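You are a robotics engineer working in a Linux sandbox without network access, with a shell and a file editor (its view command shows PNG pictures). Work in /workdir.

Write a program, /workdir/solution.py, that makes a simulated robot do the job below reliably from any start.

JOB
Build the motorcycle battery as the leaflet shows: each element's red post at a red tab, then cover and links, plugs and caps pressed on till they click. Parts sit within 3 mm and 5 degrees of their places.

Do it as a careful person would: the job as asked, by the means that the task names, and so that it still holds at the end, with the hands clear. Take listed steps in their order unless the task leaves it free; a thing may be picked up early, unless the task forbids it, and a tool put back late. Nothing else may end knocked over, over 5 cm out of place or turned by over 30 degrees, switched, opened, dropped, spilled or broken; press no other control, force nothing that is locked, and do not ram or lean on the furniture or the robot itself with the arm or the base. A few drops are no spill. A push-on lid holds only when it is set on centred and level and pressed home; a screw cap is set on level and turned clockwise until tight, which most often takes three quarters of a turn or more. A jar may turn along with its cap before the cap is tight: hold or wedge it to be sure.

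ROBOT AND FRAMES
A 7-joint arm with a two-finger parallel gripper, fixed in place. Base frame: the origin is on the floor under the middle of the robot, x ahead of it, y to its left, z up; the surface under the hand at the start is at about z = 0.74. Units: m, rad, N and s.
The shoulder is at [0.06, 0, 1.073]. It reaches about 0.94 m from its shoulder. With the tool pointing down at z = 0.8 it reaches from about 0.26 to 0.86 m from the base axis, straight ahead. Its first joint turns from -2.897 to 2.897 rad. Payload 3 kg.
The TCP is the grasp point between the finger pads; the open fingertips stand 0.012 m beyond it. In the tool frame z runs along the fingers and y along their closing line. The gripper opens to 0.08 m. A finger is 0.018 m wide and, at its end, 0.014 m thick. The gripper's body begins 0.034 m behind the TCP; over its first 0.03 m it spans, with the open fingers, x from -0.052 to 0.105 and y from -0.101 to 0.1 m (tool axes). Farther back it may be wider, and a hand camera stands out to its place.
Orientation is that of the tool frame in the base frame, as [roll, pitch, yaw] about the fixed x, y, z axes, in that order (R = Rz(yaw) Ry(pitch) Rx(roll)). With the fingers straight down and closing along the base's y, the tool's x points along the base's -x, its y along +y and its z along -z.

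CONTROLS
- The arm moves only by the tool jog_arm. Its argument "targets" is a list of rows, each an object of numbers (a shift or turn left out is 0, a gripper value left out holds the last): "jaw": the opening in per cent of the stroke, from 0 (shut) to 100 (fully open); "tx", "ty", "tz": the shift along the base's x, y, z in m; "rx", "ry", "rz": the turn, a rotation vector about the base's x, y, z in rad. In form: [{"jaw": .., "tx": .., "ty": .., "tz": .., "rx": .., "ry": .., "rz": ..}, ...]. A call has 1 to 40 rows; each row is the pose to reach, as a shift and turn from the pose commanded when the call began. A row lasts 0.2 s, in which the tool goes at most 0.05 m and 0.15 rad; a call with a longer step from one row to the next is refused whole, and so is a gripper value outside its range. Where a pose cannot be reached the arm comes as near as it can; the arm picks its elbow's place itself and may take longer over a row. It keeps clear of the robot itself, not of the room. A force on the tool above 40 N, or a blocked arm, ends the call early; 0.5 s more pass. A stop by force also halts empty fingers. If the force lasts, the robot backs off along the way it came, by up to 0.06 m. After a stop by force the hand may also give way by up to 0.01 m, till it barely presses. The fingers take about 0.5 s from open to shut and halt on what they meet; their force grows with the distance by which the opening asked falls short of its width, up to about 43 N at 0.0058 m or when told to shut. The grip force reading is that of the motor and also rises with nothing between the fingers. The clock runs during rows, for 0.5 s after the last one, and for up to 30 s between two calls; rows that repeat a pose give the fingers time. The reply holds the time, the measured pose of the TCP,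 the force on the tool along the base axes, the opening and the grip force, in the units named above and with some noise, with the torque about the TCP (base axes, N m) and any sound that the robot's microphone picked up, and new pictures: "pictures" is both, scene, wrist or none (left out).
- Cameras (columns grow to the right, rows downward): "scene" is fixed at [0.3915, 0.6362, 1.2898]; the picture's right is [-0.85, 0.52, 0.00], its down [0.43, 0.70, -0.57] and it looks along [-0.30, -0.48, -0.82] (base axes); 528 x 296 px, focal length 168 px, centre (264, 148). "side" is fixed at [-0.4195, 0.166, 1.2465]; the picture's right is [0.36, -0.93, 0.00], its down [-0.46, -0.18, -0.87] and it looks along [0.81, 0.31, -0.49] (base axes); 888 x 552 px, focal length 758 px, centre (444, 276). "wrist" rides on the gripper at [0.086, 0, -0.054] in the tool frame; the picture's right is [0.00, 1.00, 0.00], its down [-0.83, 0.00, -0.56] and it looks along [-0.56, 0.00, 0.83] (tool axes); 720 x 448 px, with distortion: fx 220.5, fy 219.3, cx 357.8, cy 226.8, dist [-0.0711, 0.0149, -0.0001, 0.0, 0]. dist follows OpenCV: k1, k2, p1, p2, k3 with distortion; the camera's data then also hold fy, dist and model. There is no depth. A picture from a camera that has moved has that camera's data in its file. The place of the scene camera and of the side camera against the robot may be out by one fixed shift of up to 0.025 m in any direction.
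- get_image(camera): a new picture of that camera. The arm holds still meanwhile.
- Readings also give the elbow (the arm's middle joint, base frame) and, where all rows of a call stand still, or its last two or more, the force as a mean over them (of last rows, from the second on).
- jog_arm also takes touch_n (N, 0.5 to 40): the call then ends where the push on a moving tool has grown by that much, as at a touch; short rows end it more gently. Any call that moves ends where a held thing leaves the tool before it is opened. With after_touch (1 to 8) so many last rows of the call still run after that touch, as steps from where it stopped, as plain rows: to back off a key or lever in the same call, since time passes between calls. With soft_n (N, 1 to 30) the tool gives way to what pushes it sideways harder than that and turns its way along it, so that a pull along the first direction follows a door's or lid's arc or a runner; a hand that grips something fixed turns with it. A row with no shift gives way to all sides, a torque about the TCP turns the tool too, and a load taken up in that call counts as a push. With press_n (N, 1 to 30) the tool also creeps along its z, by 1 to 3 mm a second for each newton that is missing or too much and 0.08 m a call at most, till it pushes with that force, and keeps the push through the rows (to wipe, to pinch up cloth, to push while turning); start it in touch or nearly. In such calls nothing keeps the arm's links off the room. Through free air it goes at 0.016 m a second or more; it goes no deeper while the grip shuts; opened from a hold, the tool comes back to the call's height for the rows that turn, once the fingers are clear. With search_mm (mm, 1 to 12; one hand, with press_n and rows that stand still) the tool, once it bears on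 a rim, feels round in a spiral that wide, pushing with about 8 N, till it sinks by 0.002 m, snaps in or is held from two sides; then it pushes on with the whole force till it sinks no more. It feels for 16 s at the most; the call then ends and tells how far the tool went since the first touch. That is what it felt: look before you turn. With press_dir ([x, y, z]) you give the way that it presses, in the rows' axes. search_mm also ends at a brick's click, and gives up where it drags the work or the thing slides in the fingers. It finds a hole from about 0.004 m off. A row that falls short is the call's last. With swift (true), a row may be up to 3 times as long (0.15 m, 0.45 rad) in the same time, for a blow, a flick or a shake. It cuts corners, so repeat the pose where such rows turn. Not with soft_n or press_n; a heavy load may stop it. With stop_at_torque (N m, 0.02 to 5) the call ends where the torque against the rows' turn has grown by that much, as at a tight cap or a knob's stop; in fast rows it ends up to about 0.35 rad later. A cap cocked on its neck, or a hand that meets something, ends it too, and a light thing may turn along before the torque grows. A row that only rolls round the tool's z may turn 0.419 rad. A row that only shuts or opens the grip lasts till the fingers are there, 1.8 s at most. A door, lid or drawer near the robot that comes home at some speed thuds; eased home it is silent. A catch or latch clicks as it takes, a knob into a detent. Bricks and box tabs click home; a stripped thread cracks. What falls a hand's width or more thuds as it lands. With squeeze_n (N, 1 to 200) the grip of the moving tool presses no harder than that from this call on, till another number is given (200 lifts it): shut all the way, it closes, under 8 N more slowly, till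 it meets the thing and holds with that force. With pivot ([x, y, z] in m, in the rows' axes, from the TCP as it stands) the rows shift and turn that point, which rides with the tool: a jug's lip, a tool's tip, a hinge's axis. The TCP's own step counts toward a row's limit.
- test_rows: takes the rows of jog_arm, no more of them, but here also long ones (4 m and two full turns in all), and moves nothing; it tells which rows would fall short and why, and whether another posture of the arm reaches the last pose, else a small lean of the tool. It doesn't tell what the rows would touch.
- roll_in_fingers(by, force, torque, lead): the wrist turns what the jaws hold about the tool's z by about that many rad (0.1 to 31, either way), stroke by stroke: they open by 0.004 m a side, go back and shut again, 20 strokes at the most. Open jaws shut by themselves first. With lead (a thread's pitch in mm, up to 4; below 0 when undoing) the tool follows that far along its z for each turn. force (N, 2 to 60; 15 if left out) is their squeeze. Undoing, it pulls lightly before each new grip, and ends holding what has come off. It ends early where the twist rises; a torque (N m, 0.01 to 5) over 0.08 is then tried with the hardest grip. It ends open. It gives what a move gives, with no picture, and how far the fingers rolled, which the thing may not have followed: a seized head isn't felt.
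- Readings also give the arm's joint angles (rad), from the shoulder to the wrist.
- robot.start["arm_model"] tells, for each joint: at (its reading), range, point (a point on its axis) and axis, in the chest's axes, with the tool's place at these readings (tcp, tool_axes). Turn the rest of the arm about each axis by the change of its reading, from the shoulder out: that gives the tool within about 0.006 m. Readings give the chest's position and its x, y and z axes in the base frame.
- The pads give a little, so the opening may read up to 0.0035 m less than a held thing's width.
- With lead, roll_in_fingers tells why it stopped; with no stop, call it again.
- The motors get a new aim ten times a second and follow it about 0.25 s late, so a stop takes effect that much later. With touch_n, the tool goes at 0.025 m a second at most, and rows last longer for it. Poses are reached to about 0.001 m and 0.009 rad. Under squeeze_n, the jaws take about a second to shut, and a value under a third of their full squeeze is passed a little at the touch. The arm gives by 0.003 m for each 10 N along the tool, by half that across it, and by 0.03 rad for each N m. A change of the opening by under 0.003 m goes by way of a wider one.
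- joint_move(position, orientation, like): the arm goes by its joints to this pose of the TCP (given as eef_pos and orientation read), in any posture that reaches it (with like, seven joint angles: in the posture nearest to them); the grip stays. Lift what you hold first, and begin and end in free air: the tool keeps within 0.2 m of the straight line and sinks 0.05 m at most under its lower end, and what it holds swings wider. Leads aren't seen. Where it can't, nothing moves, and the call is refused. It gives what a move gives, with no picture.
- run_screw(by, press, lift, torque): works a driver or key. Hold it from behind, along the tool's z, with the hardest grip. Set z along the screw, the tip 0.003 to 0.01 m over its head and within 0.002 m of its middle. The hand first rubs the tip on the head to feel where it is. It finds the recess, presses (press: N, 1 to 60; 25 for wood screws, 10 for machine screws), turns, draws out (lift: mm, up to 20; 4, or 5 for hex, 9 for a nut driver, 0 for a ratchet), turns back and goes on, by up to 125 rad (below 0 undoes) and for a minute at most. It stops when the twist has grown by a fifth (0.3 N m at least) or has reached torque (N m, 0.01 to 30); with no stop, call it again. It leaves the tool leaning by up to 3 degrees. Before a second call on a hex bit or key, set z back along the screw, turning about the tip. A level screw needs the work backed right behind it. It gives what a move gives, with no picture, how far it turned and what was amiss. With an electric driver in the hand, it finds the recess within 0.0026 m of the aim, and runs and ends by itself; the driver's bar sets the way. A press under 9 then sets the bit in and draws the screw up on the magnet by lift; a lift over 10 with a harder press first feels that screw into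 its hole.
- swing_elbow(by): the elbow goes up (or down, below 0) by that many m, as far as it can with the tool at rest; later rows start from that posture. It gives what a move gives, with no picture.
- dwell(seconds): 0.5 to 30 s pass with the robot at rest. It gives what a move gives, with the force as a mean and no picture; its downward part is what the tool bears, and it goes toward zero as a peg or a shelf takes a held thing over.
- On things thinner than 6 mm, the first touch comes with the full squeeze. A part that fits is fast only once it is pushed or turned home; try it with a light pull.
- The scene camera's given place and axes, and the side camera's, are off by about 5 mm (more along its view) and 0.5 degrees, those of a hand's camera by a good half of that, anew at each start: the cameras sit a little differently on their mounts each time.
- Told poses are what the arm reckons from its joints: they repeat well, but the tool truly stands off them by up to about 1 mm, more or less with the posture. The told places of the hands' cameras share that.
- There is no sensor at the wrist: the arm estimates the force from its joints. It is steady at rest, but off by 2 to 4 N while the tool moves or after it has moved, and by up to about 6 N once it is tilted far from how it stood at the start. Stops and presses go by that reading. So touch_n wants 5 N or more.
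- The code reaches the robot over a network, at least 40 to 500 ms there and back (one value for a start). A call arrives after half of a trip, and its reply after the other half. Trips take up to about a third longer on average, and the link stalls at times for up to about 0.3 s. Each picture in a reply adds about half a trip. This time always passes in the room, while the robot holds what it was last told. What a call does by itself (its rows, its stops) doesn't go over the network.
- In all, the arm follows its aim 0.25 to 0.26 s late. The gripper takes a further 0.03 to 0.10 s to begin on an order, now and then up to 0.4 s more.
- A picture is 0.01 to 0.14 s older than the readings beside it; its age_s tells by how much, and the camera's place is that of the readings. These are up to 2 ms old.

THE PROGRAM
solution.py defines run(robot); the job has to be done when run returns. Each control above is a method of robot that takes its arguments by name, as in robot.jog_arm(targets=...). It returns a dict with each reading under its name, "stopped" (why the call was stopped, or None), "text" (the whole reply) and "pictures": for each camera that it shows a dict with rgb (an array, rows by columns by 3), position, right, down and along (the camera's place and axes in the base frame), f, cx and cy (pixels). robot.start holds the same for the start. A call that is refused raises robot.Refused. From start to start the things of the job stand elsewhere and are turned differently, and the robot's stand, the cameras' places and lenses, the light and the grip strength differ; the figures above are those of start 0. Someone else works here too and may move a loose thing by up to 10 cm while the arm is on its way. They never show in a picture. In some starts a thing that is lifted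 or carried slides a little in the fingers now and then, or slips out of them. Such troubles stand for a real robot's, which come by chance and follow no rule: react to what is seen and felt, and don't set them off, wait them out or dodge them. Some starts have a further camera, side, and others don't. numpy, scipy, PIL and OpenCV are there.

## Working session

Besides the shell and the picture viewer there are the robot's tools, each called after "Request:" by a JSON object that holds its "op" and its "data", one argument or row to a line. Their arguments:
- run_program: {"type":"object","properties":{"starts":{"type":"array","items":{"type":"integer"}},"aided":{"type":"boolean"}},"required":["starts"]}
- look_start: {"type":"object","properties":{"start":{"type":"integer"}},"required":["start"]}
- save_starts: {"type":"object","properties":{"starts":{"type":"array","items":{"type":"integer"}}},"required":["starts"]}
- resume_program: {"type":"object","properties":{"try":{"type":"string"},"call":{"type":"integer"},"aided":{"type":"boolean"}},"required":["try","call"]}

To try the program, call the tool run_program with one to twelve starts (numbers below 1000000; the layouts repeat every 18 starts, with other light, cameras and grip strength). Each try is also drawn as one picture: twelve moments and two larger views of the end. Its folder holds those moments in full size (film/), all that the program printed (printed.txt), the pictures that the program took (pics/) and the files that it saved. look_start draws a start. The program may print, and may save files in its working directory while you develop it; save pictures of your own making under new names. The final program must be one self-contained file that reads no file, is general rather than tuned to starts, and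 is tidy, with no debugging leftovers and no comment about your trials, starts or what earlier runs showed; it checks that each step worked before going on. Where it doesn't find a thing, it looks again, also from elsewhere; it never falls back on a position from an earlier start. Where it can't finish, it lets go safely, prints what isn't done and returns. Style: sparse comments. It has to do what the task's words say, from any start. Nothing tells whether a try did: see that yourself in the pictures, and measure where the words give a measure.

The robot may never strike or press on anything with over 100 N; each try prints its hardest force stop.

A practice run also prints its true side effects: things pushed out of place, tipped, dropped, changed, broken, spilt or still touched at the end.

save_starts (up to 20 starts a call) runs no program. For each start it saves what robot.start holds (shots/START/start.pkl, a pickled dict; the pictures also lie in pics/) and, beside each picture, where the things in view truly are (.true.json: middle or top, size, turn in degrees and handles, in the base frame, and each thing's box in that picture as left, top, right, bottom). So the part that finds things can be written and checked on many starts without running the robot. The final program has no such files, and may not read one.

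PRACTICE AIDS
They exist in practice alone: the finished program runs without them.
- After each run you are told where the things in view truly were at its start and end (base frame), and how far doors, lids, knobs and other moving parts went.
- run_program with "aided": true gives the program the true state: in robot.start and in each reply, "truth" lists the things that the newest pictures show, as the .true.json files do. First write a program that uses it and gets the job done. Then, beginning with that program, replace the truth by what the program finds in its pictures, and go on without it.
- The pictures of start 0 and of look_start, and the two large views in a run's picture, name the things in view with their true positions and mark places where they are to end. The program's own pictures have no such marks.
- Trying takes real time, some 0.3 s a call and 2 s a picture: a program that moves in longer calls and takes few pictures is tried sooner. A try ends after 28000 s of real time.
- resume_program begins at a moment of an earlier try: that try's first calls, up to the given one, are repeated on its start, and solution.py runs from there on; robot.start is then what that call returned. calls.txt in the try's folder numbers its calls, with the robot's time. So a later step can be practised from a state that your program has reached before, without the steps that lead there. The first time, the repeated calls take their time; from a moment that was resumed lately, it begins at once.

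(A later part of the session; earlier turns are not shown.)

```bash
cd /workdir && cat src/f_plan.py
```

```text
# ---------------------------------------------------------------- choosing grasps

MARGINS = np.array([1.5, 3, 5, 8, 12]) * MM
CROWDING = (np.inf, 2, 1, 0.6, 0.3)
REGRASP_COST, LAST_RESORT = 6, 45
ARM_RADIUS = 0.055


def posture(tools):
    """About where the arm is for each tool pose: the middles of balls that fill its wrist and forearm, the wrist's
    own first, and how far the last joint is from its middle."""
    x, y, z, tcp = np.moveaxis(tools[:, :3], -1, 0)
    flange = tcp - 0.2064 * z
    forearm = unit(unit((flange - SHOULDER) * [1, 1, 0]) - 0.4 * UP)
    offset = unit(forearm - z * np.sum(forearm * z, 1, keepdims=True))
    roll = np.degrees(np.arctan2(-np.sum(offset * y, 1), -np.sum(offset * x, 1)))
    wrist, left = flange - 0.088 * offset, np.cross(offset, z)
    balls = [wrist - back * forearm + aside * left for back, aside in ((0, 0), (0, 0.085), (0.08, 0.07), (0.2, 0))]
    return np.stack(balls + [flange, flange + 0.035 * left], 1), (roll - MIDDLE_ROLL + 180) % 360 - 180


def righting(fallen, tool, slip, share):
    """The poses of a fallen element and of the tool on its posts, a share of the way to where the element is upright.

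    The pads bear little torque, so the element is kept on its foot. The posts work out of the fingers as they turn in
    them, so the tool turns along, but for the slip (degrees).
    """
    foot = carry(fallen, ELEMENT.shape.corners[0][:4])
    hinge = pose(foot[foot[:, 2] < foot[:, 2].min() + 3 * MM].mean(0))
    swing = unit(np.cross(fallen[:3, 2], UP)) * np.radians(tilt_of(fallen))
    element = hinge @ pose(rotvec=share * swing) @ inverse(hinge) @ fallen
    return element, element @ shift(z=101 - 3 * share) @ turn("y", share * slip) @ shift(z=-101) @ inverse(fallen) @ tool


class Terrain:
    """Height maps of the bench, grown sideways by each of the margins. A pose that clears them can rise straight up."""

    LOW, SIZE = np.array([-650, -520]), np.array([1400, 970])

    def __init__(self, world, *but):
        self.world, self.back = world, inverse(world.bench)
        self.heights = np.zeros((len(MARGINS), *self.SIZE), np.float32)
        for heights, margin in zip(self.heights, MARGINS):
            heights[:, :int(world.front_edge - margin / MM - self.LOW[1])] = -0.1
        for shape, T in world.bodies(but):
            for (normals, offsets, _), corners in zip(shape.solids, shape.corners):
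                self.add(self.back @ T, normals, offsets, corners)
        coarse = self.heights[0].reshape(self.SIZE[0] // 10, 10, -1).max(1).reshape(self.SIZE[0] // 10, -1, 10).max(2)
        ball = ARM_RADIUS ** 2 - np.sum((grid(range(-5, 6), range(-5, 6)) * 10 * MM) ** 2, 1).reshape(11, 11)
        self.under_arm = grey_dilation(coarse, footprint=ball > 0, structure=np.sqrt(np.abs(ball)))

    def add(self, T, normals, offsets, corners):
        normals = normals @ T[:3, :3].T
        offsets = offsets + normals @ T[:3, 3]
        corners = carry(T, corners)[:, :2] / MM - self.LOW
        x0, y0 = np.clip(corners.min(0) - 17, 0, self.SIZE - 1).astype(int)
        x1, y1 = np.clip(corners.max(0) + 19, 1, self.SIZE).astype(int)
        cells = (grid(range(x0, x1), range(y0, y1)) + self.LOW) * MM
        rise = np.where(np.abs(normals[:, 2]) < 1e-3, 1e-3, normals[:, 2])[:, None]
        planes = ((offsets[:, None] - normals[:, :2] @ cells.T) / rise).astype(np.float32)
        up = rise[:, 0] > 0
        for heights, margin in zip(self.heights, MARGINS):
            grown = planes + (margin * np.linalg.norm(normals[:, :2], axis=1, keepdims=True) / rise).astype(np.float32)
            top = grown[up].min(0)
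            top = np.where(top >= grown[~up].max(0), top, -1).reshape(x1 - x0, y1 - y0)
            np.maximum(heights[x0:x1, y0:y1], top, out=heights[x0:x1, y0:y1])

    def locate(self, placed):
        """The map cells under points of the bench frame."""
        return [np.clip(placed[..., i] / MM + (0.5 - int(self.LOW[i])), 0, self.SIZE[i] - 1).astype(np.int32)
                for i in (0, 1)]

    def gaps(self, poses, points, levels):
        """For each of the height maps, how far points that ride with each pose are above it."""
        placed = carry((self.back @ poses).astype(np.float32), points.astype(np.float32))
        x, y = self.locate(placed)
        cells = x * int(self.SIZE[1]) + y
        return (placed[..., 2] - heights.take(cells) for heights in levels)

    def headroom(self, tools):
        """How far the wrist and forearm stay above everything."""
        balls = carry(self.back, posture(tools)[0])
        x, y = self.locate(balls)
        return np.min(balls[..., 2] - self.under_arm[x // 10, y // 10], 1)

    def crowding(self, tools, shut, opened):
        """A cost for how near the hand and arm come to things; infinite where they would touch."""
        points, tips = hand_points(shut, opened)
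        headroom = self.headroom(tools)
        cost = np.where(headroom > 8 * MM, (np.maximum(35 * MM - headroom, 0) / (12 * MM)) ** 2, np.inf)
        for gap, margin, penalty in zip(self.gaps(tools, points, self.heights), MARGINS, CROWDING):
            cost[np.any(gap < np.where(tips, 0.7 * MM, margin + 2 * MM).astype(np.float32), 1)] += penalty
        return cost

    def lift(self, tools, load, unseen=0.0):
        """How far each tool pose has to rise for the arm, the open hand and its load to pass well over everything,
        and over things that aren't seen yet, up to a height."""
        tools, points = np.array(tools), np.vstack([hand_points(0, WIDE_OPEN)[0], load])
        heights = np.maximum(self.heights[-1], unseen)
        if unseen and self.world.upset and self.world.cover:
            x, y = -self.LOW
            heights[x - 125:x + 125, y - 75:y + 75] = 170 * MM
        gap, = self.gaps(tools, points, [heights])
        return np.maximum(10 * MM - gap.min(1), 35 * MM - self.headroom(tools))

    def buries(self, thing):
        """Whether something lies on the thing."""
        points = thing.kind.shape.points
        points = points[carry(thing.pose, points)[:, 2] > max(thing.middle[2], TABLE + 22 * MM)]
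        return np.sum(next(self.gaps(thing.pose[None], points, self.heights[:1])) < -12 * MM) > 20

    def is_bare(self, x, y, radius):
        x0, y0 = np.array([x, y]).astype(int) - radius - self.LOW
        return self.heights[0, x0:x0 + 2 * radius, y0:y0 + 2 * radius].max() <= 0


@dataclass
class Move:
    """One step of a part toward its seat; pick and place are tool poses.

    The way is "seat", "stopover" (to be grasped anew), "righting" (of a fallen element), "haul" (drawn along under
    the fingertips) or "pinch" (taken anyhow, to get it into the open).
    """
    cost: float
    way: str
    thing: Thing
    width: float
    pick: np.ndarray
    place: np.ndarray
    slip: float = 0.0


class Planner:
    def __init__(self, world, arm):
        self.world, self.arm = world, arm
        self.unreachable, self.failed = [], []

    def strain(self, tools):
        """A cost for how near the arm comes to its limits, infinite beyond them, and for poses that have failed."""
        balls, roll = posture(tools)
        wrist = balls[:, 0] - SHOULDER
        stretch, beside = np.linalg.norm(wrist, axis=1), np.linalg.norm(wrist[:, :2], axis=1)
        cost = (np.maximum(stretch - 0.66, 0) / 0.03) ** 2 + (roll / 150) ** 4 + (np.maximum(0.3 - beside, 0) / 0.05) ** 2
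        cost[(stretch > 0.714) | (beside < 0.2) | (np.abs(roll) > 155)] = np.inf
        for poses, degrees, radius, penalty in ((self.unreachable, 9, 12, np.inf), (self.failed, 18, 25, 2)):
            for T in poses:
                alike = np.sum(tools[:, :3, :3] * T[:3, :3], (1, 2)) > 1 + 2 * np.cos(np.radians(degrees))
                cost[alike & (np.linalg.norm(tools[:, :3, 3] - T[:3, 3], axis=1) < radius * MM)] += penalty
        return cost

    def confirm(self, tool):
        """Ask the robot whether it reaches a pose from above, and remember if it doesn't."""
        if self.arm.can_reach(shift(z=80) @ tool, tool):
            return True
        self.unreachable.append(tool)
        return False

    def effort(self, tools, terrain, shut, opened):
        cost = (np.degrees(np.arccos(np.clip(-tools[:, 2, 2], -1, 1))) / 22) ** 2 + self.strain(tools)
        usable = np.isfinite(cost)
        if usable.any():
            cost[usable] += terrain.crowding(tools[usable], shut, opened)
        return cost

    def options(self, kind, T, terrain, opening, wanted=True, steepest=56, stay=False):
        """For each grasp, the best tool pose on a part at T and its cost."""
        grasps, widths, _ = kind.grasps
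        tools = (T @ np.array([turn("z", spin) for spin in kind.spins]))[None] @ grasps[:, None]
        level = np.abs(tools[..., 2, 1]) < (0.09 if kind.cue else 0.6)
        usable = (-tools[..., 2, 2] > np.cos(np.radians(steepest))) & level & np.reshape(wanted, (-1, 1))
        cost = np.full(usable.shape, np.inf)
        for width in set(widths):
            chosen = usable & (widths == width)[:, None]
            cost[chosen] = self.effort(tools[chosen], terrain, width, width + opening)
        if stay:
            cost += 0.1 * (3 - np.sum(tools[..., :3, :3] * self.arm.pose[:3, :3], (-2, -1)))
        best = np.arange(len(cost)), cost.argmin(1)
        return cost[best], tools[best]

    def bare_spots(self, terrain, inset):
        """A few free places on the table, at a distance from its front edge."""
        y = self.world.front_edge + inset
        bare = [x for x in range(-360, 400, 20) if terrain.is_bare(x, y, 38)]
        return [self.world.bench @ shift(x, y) for x in bare[::max(1, len(bare) // 5)]]

    def detours(self, things, terrains, seating):
        """For each small part, the best move to a stopover from which a new grasp gets it further."""
        kind, everything = things[0].kind, Terrain(self.world)
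        grasps, widths, holding = kind.grasps
        upright, lying = kind.rests[0][::4], kind.rests[2][::2]
        rows = [(30, upright), (60, lying)] + [(inset, upright) for inset in (80, 140) if kind is LINK]
        leavings, retaking = [], []
        for inset, rests in rows:
            for spot, rest in itertools.product(self.bare_spots(everything, inset), rests):
                leavings.append(self.options(kind, spot @ rest, everything, OPEN_TO_TAKE))
                retaking.append(leavings[-1][0])
                # A link that is let go on one long edge drops onto its base.
                for roll in (-25, 25) if kind is LINK and rests is upright else ():
                    tipped = spot @ rest @ shift(z=3.6) @ turn("x", roll)
                    cost, tools = self.options(kind, tipped, everything, OPEN_TO_TAKE)
                    leavings.append((cost + 1, tools))
                    retaking.append(retaking[-1])
        if not leavings:
            return
        leaving, retaking = np.array([cost for cost, _ in leavings]) + holding + REGRASP_COST, np.array(retaking)
        rest_of_way = holding + seating
        for _ in range(3):
            onward = np.min(retaking + rest_of_way, 1, keepdims=True)
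            rest_of_way = np.minimum(rest_of_way, np.min(leaving + onward, 0))
        for thing, terrain in zip(things, terrains):
            taking, picks = self.options(kind, thing.pose, terrain, OPEN_TO_TAKE, stay=True)
            total = taking + leaving + onward
            s, g = np.unravel_index(total.argmin(), total.shape)
            yield Move(total[s, g], "stopover", thing, widths[g], picks[g], leavings[s][1][g])

    def rightings(self, thing, terrain):
        """Moves that stand a fallen element up. One that leans goes first, before it loses what it leans on."""
        grasps, widths, holding = ELEMENT.grasps
        angles = np.degrees(np.arctan2(grasps[:, 0, 2], -grasps[:, 2, 2]))
        taking, picks = self.options(ELEMENT, thing.pose, terrain, OPEN_TO_TAKE)
        total = taking + holding + 25 * terrain.buries(thing) + (-15 if tilt_of(thing.pose) < 60 else 0)
        for g in np.flatnonzero(np.isfinite(total)):
            for slip in {angles[g] - np.clip(angles[g], -lean, lean) for lean in (0, 20, 35, 50)}:
                way = np.array([righting(thing.pose, picks[g], slip, share)[1] for share in (0.25, 0.5, 0.75, 1)])
                cost = total[g] + (slip / 15) ** 2 + self.effort(way, terrain, widths[g], widths[g]).mean()
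                yield Move(cost, "righting", thing, widths[g], picks[g], way[-1], slip)

    def hauls(self, things, terrains, seating):
        """Moves that draw a large part to where it is easier to take; at a cost, it may push small parts ahead."""
        for thing, terrain in zip(things, terrains):
            kind = thing.kind
            spots = [carry(thing.pose, point * MM) for point, normal in kind.flats if (thing.pose[2, :3] @ normal) > 0.9]
            presses = np.array([pose(spot) @ pointing(heading, tilt) @ shift(-9 * np.sign(tilt), 0, -12) for spot in spots
                                for heading, tilt in grid(range(0, 360, 15), range(-40, 45, 5))]).reshape(-1, 4, 4)
            cost = self.effort(presses, terrain, 0, 0)
            if not np.isfinite(cost).any():
                continue
            press, inward = presses[cost.argmin()], unit((SHOULDER - thing.middle) * [1, 1, 0])
            skin, ridge = np.vstack([kind.shape.hull, kind.shape.points[::2]]), (2 if kind is COVER else 9) * MM
            small = [other for other in self.world.loose if other.kind.cue]
            slip = np.maximum(np.degrees(np.arccos(-kind.grasps[0][:, 2, 2])) - 40, 0)
            rest_of_way = kind.grasps[2] + (seating if kind is COVER else 8 + (slip / 15) ** 2)
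            for ground, extra in ((terrain, 0), (Terrain(self.world, thing, *small), 18)):
                for swing in range(-75, 90, 15) if kind is COVER else range(-180, 180, 30):
                    way = carry(turn("z", swing), inward)
                    steps = np.array([pose(way * far * MM) for far in range(10, 110, 10)])
                    gap = next(ground.gaps(steps @ thing.pose, skin, ground.heights[1:2])).min(1)
                    free = (gap > -ridge) & np.isfinite(self.effort(steps @ press, ground, 0, 0))
                    for step in steps[1:np.cumprod(free).sum()][::-3]:
                        taking = self.options(kind, step @ thing.pose, terrain, OPEN_TO_TAKE)[0]
                        onward = min(np.min(taking + rest_of_way), 70 - 100 * step[:3, 3] @ inward)
                        pushing = extra * (1 + 10 * np.linalg.norm(step[:3, 3]))
                        yield Move(onward + REGRASP_COST + pushing, "haul", thing, 0, press, step @ press)

    def pinches(self, things, terrains):
        """Moves that take a small part from any side, which turns it in the fingers, and put it on a bare spot."""
        spots = [spot for inset in (60, 140) for spot in self.bare_spots(Terrain(self.world), inset)]
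        for thing, terrain in zip(things, terrains) if spots else ():
            hull = carry(thing.pose, thing.kind.shape.hull) - thing.middle
            for heading in range(0, 360, 15):
                along, across, _ = carry(turn("z", -heading), hull).T
                width, reach = 4 * np.ceil(np.ptp(across) / MM / 4), np.ptp(along) / MM / 4
                base = pose(thing.middle + UP * hull[:, 2].min()) @ turn("z", heading)
                ways = grid((0, -reach, reach), np.arange(2, np.ptp(hull[:, 2]) / MM - 6, 3), range(-45, 50, 5))
                picks = np.array([base @ shift(x, 0, z + 9 * np.sin(np.radians(abs(tilt)))) @ pointing(0, tilt)
                                  @ shift(z=-12) for x, z, tilt in ways])
                cost = self.effort(picks, terrain, width, width + OPEN_TO_TAKE) + np.abs(ways[:, :2]) @ [0.4, 0.3]
                pick = picks[cost.argmin()]
                places = np.array([spot @ turn("z", yaw) @ inverse(base) @ pick
                                   for spot in spots for yaw in range(0, 360, 45)])
                leaving = self.effort(places, terrain, width, width + OPEN_TO_TAKE)
                yield Move(LAST_RESORT + cost.min() + leaving.min(), "pinch", thing, width, pick, places[leaving.argmin()])

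    def cheapest(self, things, seat):
        """The best move toward the seat for any of the things."""
        kind = things[0].kind
        _, widths, holding = kind.grasps
        in_the_way = [thing for thing in things if self.world.over_case(thing.middle)]
        seating, places = self.options(kind, seat, Terrain(self.world, *in_the_way), OPEN_TO_LEAVE, steepest=kind.lean)
        terrains = [Terrain(self.world, thing) for thing in things]
        moves = []
        for thing, terrain in zip(things, terrains):
            taking, picks = self.options(kind, thing.pose, terrain, OPEN_TO_TAKE, np.isfinite(seating), stay=True)
            total = taking + holding + seating
            g = total.argmin()
            if kind is ELEMENT and tilt_of(thing.pose) > 8:
                total[g] = np.inf
                moves += self.rightings(thing, terrain)
            moves.append(Move(total[g], "seat", thing, widths[g], picks[g], places[g]))
        if min(move.cost for move in moves) > seating.min() + REGRASP_COST + (14 if kind is ELEMENT else 3):
            moves += (self.detours if kind.cue else self.hauls)(things, terrains, seating)
        if min(move.cost for move in moves) > LAST_RESORT and np.isfinite(seating.min()) and kind.cue:
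            moves += self.pinches(things, terrains)
        return min(moves, key=lambda move: move.cost)

    def plan(self, things, seat):
        """The best move that the arm can reach, if there is one. What has fallen onto the battery goes first."""
        for group in ([thing for thing in things if self.world.over_case(thing.middle)], things):
            for _ in range(10 if group else 0):
                move = self.cheapest(group, seat)
                if not np.isfinite(move.cost):
                    break
                if self.confirm(move.pick) and self.confirm(move.place):
                    return move
        return None

    def free_pocket(self, grip):
        """A rest pose in the rack, or else on the table, for an element that has this pose in the hand."""
        world, terrain = self.world, Terrain(self.world)
        pockets = [T @ turn("z", yaw) for shape, T in world.fixtures if shape is POCKET for yaw in (0, 180)]
        spots = [world.bench @ shift(x, y) @ turn("z", yaw)
                 for x, y, yaw in grid(range(-380, 400, 30), range(-190, 170, 30), range(0, 360, 90))]
        rests, footprint = np.array(pockets + spots), grid(range(-12, 13, 6), range(-44, 45, 4), [0]) * MM
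        on_table = np.arange(len(rests)) >= len(pockets)
        tight, roomy = terrain.gaps(rests, footprint, terrain.heights[::4])
        free = np.abs(np.where(on_table[:, None], roomy, tight)).max(1) < MM
        cost = np.full(len(rests), np.inf)
        cost[free] = self.effort(rests[free] @ inverse(grip), terrain, 61, 73) + 8 * on_table[free]
        cost += [distance(T, self.arm.pose) / 0.1 for T in rests]
        if not np.isfinite(cost).any():
            raise Trouble("there is no place to stand the element")
        return rests[cost.argmin()]

    def vantage(self, point, mount, heading, slant):
        """A tool pose from which the camera sees a point from near above or aslant, about along a bench heading;
        None if there is none in reach."""
        terrain = Terrain(self.world)
        choices = grid(range(-180, 180, 15), (-25, -15, -5, 5, 15, 25))
        heading = heading + bearing(self.world.bench[:3, 0])
        behind = pose(-carry(mount, (0.17 if slant else 0.23) * UP))
        tools = np.array([pose(point) @ pointing(heading + swing, tilt) @ behind for swing, tilt in choices])
        tools[:, 2, 3] += np.maximum(terrain.lift(tools, np.zeros((0, 3)), self.world.unmapped), 0)
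        cost = self.strain(tools) + (choices[:, 0] / 45) ** 2 + ((choices[:, 1] - (15 if slant else -25)) / 30) ** 2
        if slant:
            sight_lines = point + np.linspace(0.2, 1, 17)[:, None, None] * ((tools @ mount)[:, :3, 3] - point)
            cost += 8 * np.any(self.world.clearance(sight_lines) < 3 * MM, 0)
        for tool in tools[np.argsort(cost)[:min(8, np.isfinite(cost).sum())]]:
            if self.arm.can_reach(tool):
                return tool
        return None
```

```bash
cd /workdir && cat src/g_job.py; cat dev/hooks.py
```

```text
# ---------------------------------------------------------------- the job

@dataclass(eq=False)
class Seat:
    """A part's place, in the frame of the case (elements, cover) or of the cover (the rest)."""
    name: str
    kind: Kind
    place: np.ndarray


def leaflet_order():
    seats = [Seat(f"element {i + 1}", ELEMENT, shift(CELLS[i], 0, 12) @ turn("z", 180 * (i % 2)))
             for i in (0, 2, 4, 1, 3, 5)]
    seats.append(Seat("cover", COVER, shift(z=RIM - 6)))
    seats += [Seat(f"link {i + 1}-{i + 2}", LINK, shift(CELLS[i] + 16.5, -POST if i % 2 else POST, 15))
              for i in (0, 2, 4, 1, 3)]
    seats += [Seat(cap.name, cap, shift(CELLS[i], -POST, 15)) for cap, i in ((RED_CAP, 0), (BLUE_CAP, 5))]
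    # The end plugs go first: with a neighbour in, there is no room for the fingers beside the caps.
    return seats + [Seat(f"plug {i + 1}", PLUG, shift(CELLS[i], 0, 17.3)) for i in (0, 5, 1, 2, 3, 4)]


OVER_CASE = [shift(x, y, z) @ pointing(heading, tilt) for x, y, z, heading, tilt in
             ((0, 0, 220, 90, -20), (10, 0, 200, 0, 0), (0, 20, 165, 90, 0), (-10, 0, 190, 180, 0))]
SURVEY = ((-270, -10), (-130, -150), (70, -150), (290, -140), (380, -40), (240, 50))
AROUND_RACK = ((-270, -90), (-270, 70), (-370, -10), (-170, -10), (-60, -130), (-60, 120), (60, 0))
BEHIND_CASE = ((-120, 150), (120, 150))
FEELING = [(0, 0)] + [(radius * np.cos(a), radius * np.sin(a))
                      for radius, angles in ((1.4, (0, 180, 90, 270)), (2.5, (0, 180, 60, 240, 120, 300)))
                      for a in np.radians(angles)]


class Job:
    def __init__(self, robot):
        self.arm = Arm(robot)
        self.mount, self.gain = NOMINAL_MOUNT, np.ones(3)
        self.world = self.planner = None
        self.held = self.origin = self.width = None
        self.filled = []

    # ------------------------------------------------------------ looking

    def view(self, reply=None):
        reply = reply or self.arm.reply
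        return View(reply["pictures"]["wrist"], tool_pose(reply), reply["width"], self.mount, self.gain)

    def find_bench(self):
        """Look round for the case, and end over it with all of it in view."""
        arm, start = self.arm, bearing(self.arm.pose[:3, 3])
        lookouts = [turn("z", np.clip(start + swing, -150, 150)) @ shift(520, 0, 1100) @ pointing(0, -10)
                    for swing in (0, -35, 35, -70, 70, -105, 105)]
        for lookout in [shift(z=max(0, 1100 - arm.pose[2, 3] / MM)) @ arm.pose] + lookouts:
            arm.move(pose(UP * max(0, lookout[2, 3] - arm.pose[2, 3])) @ arm.pose, lookout, opening=WIDE_OPEN, look=True)
            bench = find_case(self.view())
            for _ in range(3):
                if bench is None or not arm.can_reach(bench @ OVER_CASE[0]):
                    break
                arm.move(bench @ OVER_CASE[0], look=True)
                guess, bench = bench, find_case(self.view())
                if bench is not None and distance(guess, bench) < 20 * MM:
                    return bench
        raise Stuck("the case was not found")

    def get_bearings(self):
        """Find the case, measure how the camera sits on the hand, and map the bench."""
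        bench, replies = self.find_bench(), [self.arm.reply]
        for tool in OVER_CASE[1:]:
            self.arm.move(bench @ tool, look=True)
            replies.append(self.arm.reply)
        self.mount, bench, support = calibrate([self.view(reply) for reply in replies[1:]], bench)
        if support < 0.5:
            raise Stuck("the pictures of the case don't agree")
        self.gain = white_balance(self.view(replies[0]), bench)
        views = [self.view(replies[i]) for i in (0, 1, 3)]
        self.world = World(bench, views)
        self.planner = Planner(self.world, self.arm)
        self.world.observe(views[0])

    def look_from(self, tool):
        self.travel(tool, opening=WIDE_OPEN, look=True)
        view = self.view()
        self.world.observe(view)
        return view

    def look_at(self, point, heading=90, slant=False):
        self.arm.raise_elbow()
        tool = self.planner.vantage(point, self.mount, heading, slant)
        return None if tool is None else self.look_from(tool)

    def examine(self, kind, spot, heading=90):
        """Look from three sides at a small part that may lie in any attitude."""
        views = [self.look_at(spot, heading + swing, slant=True) for swing in (0, 120, 240)]
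        if any(views):
            self.world.examine(kind, [view for view in views if view], spot)

    def survey(self, heading=90, until=lambda: False):
        for x, y in SURVEY:
            if not until():
                self.look_at(carry(self.world.bench, np.array([x, y, 0]) * MM), heading)

    def loose(self, kind):
        """The loose parts of a kind; looks for them, from several sides, if none is known."""
        for heading in (90, 20, 160):
            self.world.upset |= not self.world.of_kind(kind)
            self.survey(heading, until=lambda: self.world.of_kind(kind))
            if kind.cue and not self.world.of_kind(kind):
                self.find_small(kind, self.world.bench[:3, 3], heading)
        if not self.world.of_kind(kind):
            raise Stuck(f"no {kind.name} was found")
        return self.world.of_kind(kind)

    # ------------------------------------------------------------ moving parts

    def load(self):
        """Points on the held part, in tool axes."""
        if self.held is None:
            return np.zeros((0, 3))
        corners = self.held.kind.shape.hull / MM
        return carry(self.held.pose, box_skin(corners.min(0), corners.max(0), 12) * MM)

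    def travel(self, goal, **options):
        """Go up, over everything on the way, and straight down to the goal."""
        here, terrain = self.arm.pose, Terrain(self.world)
        way = np.array([here] + between(here, goal, 10 * MM, 0.06))
        floor = max(self.world.unmapped, 130 * MM * (self.held is None and self.world.missing(ELEMENT)))
        height = max(np.max(way[:, 2, 3] + terrain.lift(way, self.load(), floor)), here[2, 3], goal[2, 3])
        up, over = (pose(UP * (height - T[2, 3])) @ T for T in (here, goal))
        if height > here[2, 3] + 2 * MM:
            self.arm.move(up)
        self.arm.move(*([over, goal] if height > goal[2, 3] + 2 * MM else [goal]), **options)

    def has_grip(self):
        return abs(self.arm.width / MM + 0.5 - self.width) < 2.5

    def sight(self, seat):
        """Go over a part that suits the seat and find it afresh from there; gives the move to make with it."""
        kind, target = seat.kind, self.target(seat)
        headings = iter((90, 20, 160))
        for _ in range(8):
            self.arm.raise_elbow()
            move = self.planner.plan(self.loose(kind), target)
            if move is None:
                heading = next(headings, None)
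                if heading is None:
                    break
                self.survey(heading)
                for thing in self.world.of_kind(kind):
                    self.look_at(thing.middle, heading)
                continue
            hover = shift(z=60 if kind is ELEMENT else 80) @ move.pick
            hover[2, 3] += max(0, Terrain(self.world).lift([hover], self.load())[0])
            expected = move.thing.middle
            view = self.look_from(hover)
            seen = [other for other in self.world.of_kind(kind)
                    if view in other.views and np.linalg.norm(other.middle - expected) < 15 * MM]
            if not seen:
                if move.thing in self.world.loose:
                    self.world.loose.remove(move.thing)
                view = self.look_at(expected)
                seen = [other for other in self.world.of_kind(kind)
                        if view in other.views and np.linalg.norm(other.middle - expected) < 5 * MM]
            move = seen and self.planner.plan(seen, target)
            if move:
                return move
        raise Trouble(f"no way was found to take the {kind.name}")

    def haul(self, move):
        arm = self.arm
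        self.travel(shift(z=25) @ move.pick, opening=move.width)
        if arm.lower(31 * MM, 10, 1.5 * MM):
            end = pose(move.place[:3, 3] - move.pick[:3, 3]) @ arm.pose
            arm.send([arm.pose] * 3 + between(arm.pose, end, 4 * MM), press_dir=[0, 0, -1],
                     press_n=14 if move.thing.kind is COVER else 24)
            move.thing.pose = pose((arm.pose - move.pick)[:3, 3] * [1, 1, 0]) @ move.thing.pose
            move.thing.views = []
        arm.send([shift(z=15) @ arm.pose])
        self.look_at(move.thing.middle)

    def take(self, move):
        arm, thing = self.arm, move.thing
        self.planner.failed.append(move.pick)
        # The way in is as upright as the pads allow.
        up = unit(UP - move.pick[:3, 1] * move.pick[2, 1])
        up /= up[2]
        start = pose(22 * MM * up) @ move.pick
        if angle_between(arm.pose, start) > 15 or np.linalg.norm((arm.pose - start)[:2, 3]) > 15 * MM:
            self.travel(shift(z=38) @ start, opening=move.width + OPEN_TO_TAKE)
        arm.settle(start, opening=move.width + OPEN_TO_TAKE)
        arm.lower(arm.pose[2, 3] - move.pick[2, 3], 9, 4 * MM, up)
        if arm.pose[2, 3] - move.pick[2, 3] > 3 * MM:
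            raise Trouble(f"the fingers met something on the way down to the {thing.kind.name}")
        arm.grip(0)
        self.width = max(arm.width / MM, 7) if move.way == "pinch" else move.width
        if not self.has_grip():
            arm.grip(move.width + OPEN_TO_TAKE)
            raise Trouble(f"the fingers didn't close on the {thing.kind.name} as they should")
        self.planner.failed.pop()
        self.world.loose.remove(thing)
        self.held, self.origin = Thing(thing.kind, inverse(move.pick) @ thing.pose), thing.pose

    def measure_grip(self, view):
        """Find how the part sits in the fingers, where it may have slid or tipped."""
        (shape, needed), pivot = self.held.kind.anywhere, view.tool
        expected = pivot @ self.held.pose
        spread = (1.5, 0.5, 1.5, 0.5, 2, 0.5 if len(self.held.kind.spins) < 3 else 0)
        best = fit([view], shape, expected, spread, pivot=pivot)
        for x, z, tip in grid((0, -4, 4), (0, 4, 8), (0, -8, 8, -16, 16)):
            if best[1] < min(needed + 0.25, 0.8):
                guess = pivot @ shift(x, 0, z) @ turn("y", tip) @ self.held.pose
                best = max(best, fit([view], shape, guess, spread, pivot=pivot, reaches=(6, 4, 2.5, 1.5)),
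                           key=lambda result: result[1] - angle_between(result[0], expected) / 50)
        if best[1] < needed or not self.has_grip():
            raise Trouble(f"the {self.held.kind.name} is not in the fingers as it should be")
        self.held.pose = inverse(pivot) @ best[0]

    def stand_up(self, slip):
        """Turn the fallen element that is held up onto its foot, and stand it in the rack."""
        arm, held = self.arm, self.held
        shares = np.linspace(0, 1, 3 + int(tilt_of(self.origin) / 5))[1:]
        steps = [righting(self.origin, arm.pose, slip, share) for share in shares]
        arm.send([tool for _, tool in steps], touch_n=20)
        self.origin, tool = steps[-1]
        held.pose = inverse(tool) @ self.origin @ shift(z=-3)
        if not self.has_grip():
            self.let_go()
            raise Trouble("the element left the fingers")
        arm.move(shift(z=25) @ tool, stride=15 * MM)
        self.origin = self.planner.free_pocket(held.pose)
        self.set_down(self.origin)

    def target(self, seat):
        return (self.world.cover.pose if seat.kind.cue else self.world.case) @ seat.place

    def locate_battery(self, view, held=()):
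        """Measure the case, or the cover once it is on, anew from this posture of the arm."""
        world = self.world
        shape, T = world.cover.body if world.cover else (CASE, world.case)
        blockers = [thing.body for thing in world.built + world.loose if thing is not world.cover] + list(held)
        T, support, count = fit([view], shape, T, (1.5, 1.5, 1, 0, 0, 0.5), blockers)
        if support > 0.45 and count > 60:
            if world.cover:
                world.cover.pose = T
            else:
                world.case = T

    def take_aim(self, seat, seated):
        """The tool pose that seats the held part, from one picture of both the part and its place.

        seated is the pose that the part is to have, seen from its seat.
        """
        kind = seat.kind
        goal = self.target(seat) @ seated @ inverse(self.held.pose)
        ahead = unit(-goal[:3, 0] * [1, 1, 0]) * {ELEMENT: 45, COVER: 110}.get(kind, 0) * MM
        sighting = pose(ahead + UP * (kind.entry + 20) * MM) @ goal
        sighting[2, 3] += max(0, Terrain(self.world).lift([sighting], self.load())[0])
        self.travel(sighting, look=True)
        view = self.view()
        self.measure_grip(view)
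        self.locate_battery(view, [(kind.shape, view.tool @ self.held.pose)])
        return self.target(seat) @ seated @ inverse(self.held.pose)

    def set_in(self, seat, move):
        """Lower the held part into its seat, feeling round for it if it lands on an edge."""
        kind, arm = seat.kind, self.arm
        seated = inverse(self.target(seat)) @ move.place @ self.held.pose
        stride = {ELEMENT: 5, COVER: 2.5}.get(kind, 1.5) * MM
        for x, y in FEELING:
            goal = self.take_aim(seat, seated)
            aside = unit(goal[:3, 0] * [1, 1, 0]) * x + unit(goal[:3, 1] * [1, 1, 0]) * y
            above = pose((aside + UP * (kind.entry + 4)) * MM) @ goal
            arm.settle(above)
            touched = arm.lower(arm.pose[2, 3] - goal[2, 3] + 9 * MM, 8, stride)
            if not self.has_grip():
                raise Trouble(f"the {kind.name} left the fingers")
            if touched and arm.pose[2, 3] - goal[2, 3] < 3 * MM and (not kind.clicks or self.press_home()):
                return
            arm.move(pose(UP * (above[2, 3] - arm.pose[2, 3])) @ arm.pose, stride=15 * MM)
        raise Trouble(f"{seat.name} doesn't go into its place")

    def press_home(self):
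        for force in (8, 14, 22):
            if not self.arm.heard("snap"):
                self.arm.lower(18 * MM, force, 1 * MM)
        return self.arm.heard("snap")

    def let_go(self):
        thing, self.held = Thing(self.held.kind, self.arm.pose @ self.held.pose), None
        self.arm.grip((self.width if self.has_grip() else self.arm.width / MM) + OPEN_TO_LEAVE)
        self.arm.move(shift(z=30) @ self.arm.pose, stride=20 * MM)
        return thing

    def set_down(self, resting, measure=True):
        """Stand or lay the held part on the table."""
        arm = self.arm
        self.travel(shift(z=60 if measure or self.held.kind.cue else 130) @ resting @ inverse(self.held.pose), look=measure)
        if measure:
            self.measure_grip(self.view())
            arm.settle(shift(z=16 if self.held.kind.cue else 35) @ resting @ inverse(self.held.pose))
        level = (resting @ inverse(self.held.pose))[2, 3]
        # A touch that comes early is tried once more, as it may have been noise.
        for _ in range(2):
            if arm.pose[2, 3] > level + 4 * MM:
                arm.lower(arm.pose[2, 3] - level + 8 * MM, 6, (1.5 if measure else 3) * MM)
        thing = self.let_go()
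        self.world.loose.append(thing)
        if thing.kind.cue and not measure:
            self.examine(thing.kind, thing.middle)
        else:
            self.look_at(thing.middle)

    def shows_seated(self, view, seat, thing):
        """Whether the view shows the part in its place."""
        self.locate_battery(view, [thing.body])
        blockers = [(CASE, self.world.case)] * (seat.kind is ELEMENT)
        blockers += [other.body for other in self.world.built if other.kind is not COVER and other is not thing]
        spread = (2, 2, 0, 0, 0, 2) if len(seat.kind.spins) < 3 else (2, 2, 0, 0, 0, 0)
        T, support, _ = fit([view], seat.kind.shape, self.target(seat), spread, blockers)
        self.debug = support, inverse(self.target(seat)) @ T
        if support > 0.45 and distance(T, self.target(seat)) < 3 * MM:
            thing.pose = T
            return True
        return False

    def fill(self, seat):
        for _ in range(7):
            move = self.sight(seat)
            if move.way == "haul":
                self.haul(move)
                continue
            self.take(move)
            if move.way == "seat":
                break
            if move.way == "righting":
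                self.stand_up(move.slip)
            else:
                self.set_down(move.place @ self.held.pose, measure=move.way == "stopover")
        else:
            raise Trouble(f"the {seat.kind.name} could not be got into a good grip")
        self.set_in(seat, move)
        thing = self.let_go()
        self.arm.move(shift(z=55) @ self.arm.pose, opening=WIDE_OPEN, look=True)
        self.world.built.append(thing)
        views = itertools.chain([self.view()], (self.look_at(thing.middle, heading) for heading in (20, 160, 90)))
        if not any(view and self.shows_seated(view, seat, thing) for view in views):
            self.world.built.remove(thing)
            raise Trouble(f"{seat.name} is not seen in its place")
        self.filled.append(seat)
        if seat.kind is COVER:
            self.world.cover = thing

    def press_loosened(self):
        """If a cap or plug was heard to come loose, press on each until all have clicked again."""
        arm, pressed = self.arm, [thing for thing in self.world.built if thing.kind.clicks]
        for thing in sorted(pressed, key=lambda thing: distance(thing.pose, arm.pose)):
            if arm.clicked < len(pressed):
                top = thing.pose @ shift(z=thing.kind.shape.hull[:, 2].max() / MM + 12)
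                above = pose(top[:3, 3] + 8 * MM * UP) @ pointing(bearing(self.world.bench[:3, 1]))
                self.travel(shift(z=25) @ above, opening=0)
                arm.settle(above)
                self.press_home()
                arm.move(shift(z=40) @ arm.pose)
        return arm.clicked >= len(pressed)

    def recover(self, seat):
        """Put down what is held, or look for what was dropped or missed."""
        self.world.upset = True
        spot = np.r_[self.arm.pose[:2, 3], TABLE]
        if self.put_back():
            return
        if seat.kind.cue:
            self.find_small(seat.kind, spot)
        else:
            self.find_large(seat, spot)

    def put_back(self):
        """Take a part that is still in the fingers back to where it was; tells whether there was one."""
        if self.held is not None:
            self.arm.grip(0)
            if self.arm.width > 5 * MM:
                self.set_down(self.origin, measure=False)
                return True
        self.held = None
        return False

    def find_small(self, kind, spot, heading=90):
        """Look for a small part, first near a spot, then on the battery and all over the bench."""
        world, examined = self.world, []
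        points = [carry(world.bench, np.array([x, y, 0]) * MM) for x, y in SURVEY + BEHIND_CASE]
        for point in [spot, world.bench[:3, 3]] + sorted(points, key=lambda point: np.linalg.norm(point - spot)):
            view = self.look_at(point + UP * RIM * MM * world.over_case(point), heading)
            places = world.doubtful_spots(kind, spot)
            if view and world.missing(kind):
                places += world.strange_spots(view, kind)[:2]
            for place in places:
                if all(np.linalg.norm(place - other) > 20 * MM for other in examined):
                    examined.append(place)
                    self.examine(kind, place, heading)
                    if not world.missing(kind):
                        break
            if not world.missing(kind):
                break

    def find_large(self, seat, spot):
        """Look for a dropped part and any that it took along; from high up at first, as it may stand on the case."""
        world, kind, low = self.world, seat.kind, self.world.unmapped
        around = [carry(world.bench, np.array([x, y, 0]) * MM) for x, y in (AROUND_RACK if kind is ELEMENT else SURVEY)]
        around.sort(key=lambda point: np.linalg.norm(point - spot))
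        looks = [(spot, heading, 0.24) for heading in (90, 160, 20) if world.over_case(spot, 90)]
        looks += [(point, heading, low) for heading in (90, 160, 20) for point in [spot] + around]
        try:
            for point, heading, world.unmapped in looks:
                view, in_cell = self.look_at(point, heading), Thing(kind, self.target(seat))
                if view and kind is ELEMENT and world.over_case(point) and world.missing(kind) \
                        and self.shows_seated(view, seat, in_cell):
                    world.built.append(in_cell)
                    self.filled.append(seat)
                if not world.missing(kind):
                    break
        finally:
            world.unmapped = low

    def build(self, seats):
        self.get_bearings()
        self.survey()
        for seat in seats:
            for attempt in range(8):
                try:
                    if attempt:
                        self.recover(seat)
                    if seat not in self.filled:
                        self.fill(seat)
                    break
                except Trouble as trouble:
                    print(f"{seat.name}: {trouble}")
            else:
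                raise Stuck(f"{seat.name} could not be set in")
        if not self.press_loosened():
            raise Stuck("a cap or plug has come loose")

    def withdraw(self):
        """Put down what is held and take the hand clear."""
        try:
            self.put_back()
            self.arm.move(shift(z=max(0, (TABLE + 0.25 - self.arm.pose[2, 3]) / MM)) @ self.arm.pose)
        except Trouble as trouble:
            print(f"the hand could not be taken clear: {trouble}")


def run(robot):
    job, seats = Job(robot), leaflet_order()
    try:
        job.build(seats)
        print("the battery is built")
    except (Trouble, Stuck) as reason:
        print(f"stopped: {reason}")
        print("not done:", ", ".join(seat.name for seat in seats if seat not in job.filled) or "the last check")
    job.withdraw()


# DEV HOOKS
import re, pickle, time, traceback, io
np.set_printoptions(suppress=True, precision=1, linewidth=200)
_run = run
_log = open("trace.txt", "w", buffering=1) if __name__ != "offline" else None
CAP = 2700; _q = [0]; _n = [0]; _pics = []; _J = [None]; _t0 = time.time()
def T_(*a): print(*a, file=_log)
def bp(T):
    W = _J[0].world
    if W is None: return (T[:3, 3] * 1000).round(1)
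    L = inverse(W.bench) @ T
    return (L[:3, 3] * 1000).round(1)
def tp(T):
    W = _J[0].world
    L = T if W is None else inverse(W.bench) @ T
    return "%s h%.0f t%.0f" % ((L[:3, 3] * 1000).round(1), bearing(L[:3, 1]) - 90, np.degrees(np.arcsin(-L[2, 0])))
def d6(T): return np.r_[T[:3, 3] * 1000, np.degrees(rotvec(T))].round(1)
class Spy:
    def __init__(s, r): s._r = r; s.start = r.start; s.Refused = r.Refused
    def __getattr__(s, name):
        def call(**k):
            if time.time() - _t0 > CAP: raise RuntimeError("dev time cap")
            l = getattr(s._r, name)(**k); _n[0] += 1
            if name == "swing_elbow": T_("   ELBOW", np.array(_q[0]).round(2).tolist(), "->", np.array(l["joint angles"]).round(2).tolist(), l["stopped"])
            if name != "test_rows": _q[0] = l["joint angles"]
            if name == "test_rows":
                if "every row is in reach" not in l["text"]: T_(_n[0], "test", l["text"][:200].replace("\n", " "))
                return l
            T_(_n[0], "t%.0f/%.0f" % (l["time"], time.time() - _t0), len(k.get("targets", ())), {a: b for a, b in k.items() if a != "targets"} or "", tp(tool_pose(l)), "w%.1f" % (l["width"] * 1000), "F", np.array(l["wrist_force"]), re.sub(r"stopped in row (\d+): the force on the tool changed by as much.*", r"touch\1", l["stopped"] or ""), l.get("heard") or "")
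            if l.get("pictures"):
                l["n"] = _n[0]
                _pics.append({a: ({c: {x: y for x, y in p.items() if x != "rgb"} for c, p in b.items()} if a == "pictures" else b) for a, b in l.items()})
                cv2.imwrite("v%04d.png" % _n[0], np.ascontiguousarray(l["pictures"]["wrist"]["rgb"][..., ::-1]))
            return l
        return call
def wrap(cls, name, after):
    f = getattr(cls, name)
    def g(s, *a, **k):
        t = time.process_time(); r = f(s, *a, **k); after(s, r, a, time.process_time() - t); return r
    setattr(cls, name, g)
_states = {}
def state():
    J = _J[0]; W = J.world
    return dict(mount=J.mount, gain=J.gain, bench=W.bench, case=W.case, edge=W.front_edge, tape=W.tape, holes=W.holes, fix=[({id(CASE): "CASE", id(NEST): "NEST", id(NEXT_STATION): "NEXT_STATION", id(LEAFLET): "LEAFLET", id(STRIP): "STRIP", id(POCKET): "POCKET"}[id(s)], T) for s, T in W.fixtures],
                loose=[(t.kind.name, t.pose) for t in W.loose], perched=[t.perched for t in W.loose], built=[(t.kind.name, t.pose) for t in W.built], held=J.held and (J.held.kind.name, J.held.pose))
def _obs(s, r, a, t):
    T_("   saw", [len(s.of_kind(k)) for k in (ELEMENT, COVER, LINK, PLUG, RED_CAP, BLUE_CAP)], "cpu%.1f" % t); _states[_n[0]] = state()
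wrap(World, "observe", _obs)
wrap(Planner, "plan", lambda s, r, a, t: T_("   plan none") if r is None else T_("   plan", r.thing.kind.name, bp(pose(r.thing.middle)), "up%.0f" % r.thing.pose[2, 2], "cost%.1f" % r.cost, "pick", tp(r.pick), "place", tp(r.place), r.way, "cpu%.1f" % t))
_mg = Job.measure_grip
def _mg2(s, view, *a):
    b = s.held.pose; _states[_n[0]] = state(); _mg(s, view, *a)
    T_("   grip", d6(s.held.pose @ inverse(b)), "sup%.2f" % fit([view], s.held.kind.anywhere[0], view.tool @ s.held.pose, (.1, 0, 0, 0, 0, 0), reaches=(1.5,))[1]); _states[_n[0]] = state()
Job.measure_grip = _mg2
wrap(Job, "locate_battery", lambda s, r, a, t: T_("   battery", d6(inverse(s.world.bench) @ (s.world.cover.pose if s.world.cover else s.world.case))))
wrap(Job, "take_aim", lambda s, r, a, t: T_("   aim", tp(r)))
def _seated(s, r, a, t):
    T_("   SEATED" if r else "   NOT SEATED", a[1].name, "sup%.2f" % s.debug[0], d6(s.debug[1])); _states[_n[0]] = state()
wrap(Job, "shows_seated", _seated)
wrap(Job, "get_bearings", lambda s, r, a, t: T_("   mount", d6(inverse(NOMINAL_MOUNT) @ s.mount), "bench", d6(s.world.bench), "edge", s.world.front_edge, s.world.tape, [(d6(T), round(x, 2)) for T, x in getattr(s.world, "debug", [])]))
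wrap(World, "examine", lambda s, r, a, t: (T_("   EXAMINE", a[0].name, bp(pose(a[2])), "sup%.2f n%d ev%.2f" % s.debug[:3], [(bp(pose(x.middle)).tolist(), round(tilt_of(x.pose))) for x in s.loose if x.perched], "cpu%.1f" % t), _exam.append((_n[0], a[0].name, a[2]))))
_exam = []
wrap(Job, "__init__", lambda s, r, a, t: _J.__setitem__(0, s))
_print = print
def print(*a, **k):
    _print(*a, **k)
    if "file" not in k:
        _print("!!", *a, file=_log); pickle.dump((_pics, _states), open("log.pkl", "wb"))
def run(robot):
    try:
        _run(Spy(robot))
    except Exception:
        print(traceback.format_exc()[-900:])
    finally:
        pickle.dump((_pics, _states), open("log.pkl", "wb")); print("calls", _n[0], "real %.0f s cpu %.0f mem %d" % (time.time() - _t0, time.process_time(), __import__("resource").getrusage(0).ru_maxrss // 1000))

if RES:
    def _resumed(s):
        _, st = pickle.load(open("/workdir/runs/%s/log.pkl" % RES.split(":")[0], "rb"))
        st = st[max(k for k in st if k <= int(RES.split(":")[1]))]
        K = {k.name: k for k in (ELEMENT, COVER) + SMALL_KINDS}
        W = s.world = World.__new__(World); s.mount, s.gain = st["mount"], st["gain"]
        W.bench, W.case, W.front_edge, W.holes, W.tape = st["bench"], st["case"], st["edge"], st["holes"], st["tape"]
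        W.fixtures = [(globals()[k], T) for k, T in st["fix"]]; W.loose = [Thing(K[k], T, [], p) for (k, T), p in zip(st["loose"], st["perched"])]; W.built = [Thing(K[k], T) for k, T in st["built"]]
        W.unmapped = .03; W.upset = False; W.cover = next((t for t in W.built if t.kind is COVER), None); s.planner = Planner(W, s.arm)
        s.arm.clicked = sum(t.kind.clicks for t in W.built); _states[0] = state()
    Job.get_bearings = _resumed
    _fill = Job.fill; _sv = Job.survey
    def _survey(s, *a, **k):
        if a or k: _sv(s, *a, **k)
    Job.survey = _survey
    def _fill2(s, seat):
        if len(s.filled) < len(s.world.built): s.filled.append(seat)
        else: _fill(s, seat)
    Job.fill = _fill2
if LAST:
    _lo = leaflet_order
    leaflet_order = lambda: _lo()[:LAST]
if DROP:
    import random as _random
    _move = Arm.move; _rng = _random.Random()
    _dropped = []
    def _move2(s, *goals, **k):
        J = _J[0]; h = J.held
        if h is not None and re.search(DROPKIND, h.kind.name) and _dropped.count(len(J.world.built)) < 1 and "stride" not in k and _rng.random() < DROP:
            way = between(s.pose, goals[0], 5 * MM); T = _rng.choice(way)
            _move(s, T); _dropped.append(len(J.world.built))
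            s.send([s.pose] * 4, min(80, J.width + 12)); s.send([shift(z=30) @ s.pose], 0)
            T_("!! DEV DROP", h.kind.name, "from", bp(T @ h.pose)); raise Trouble("dev drop")
        _move(s, *goals, **k)
    Arm.move = _move2
if RES and LAST == 6:
    _build = Job.get_bearings
    def _gb(s):
        _build(s); s.find_large(leaflet_order()[len(s.world.built)], np.r_[s.arm.pose[:2, 3], TABLE])
    Job.get_bearings = _gb
```

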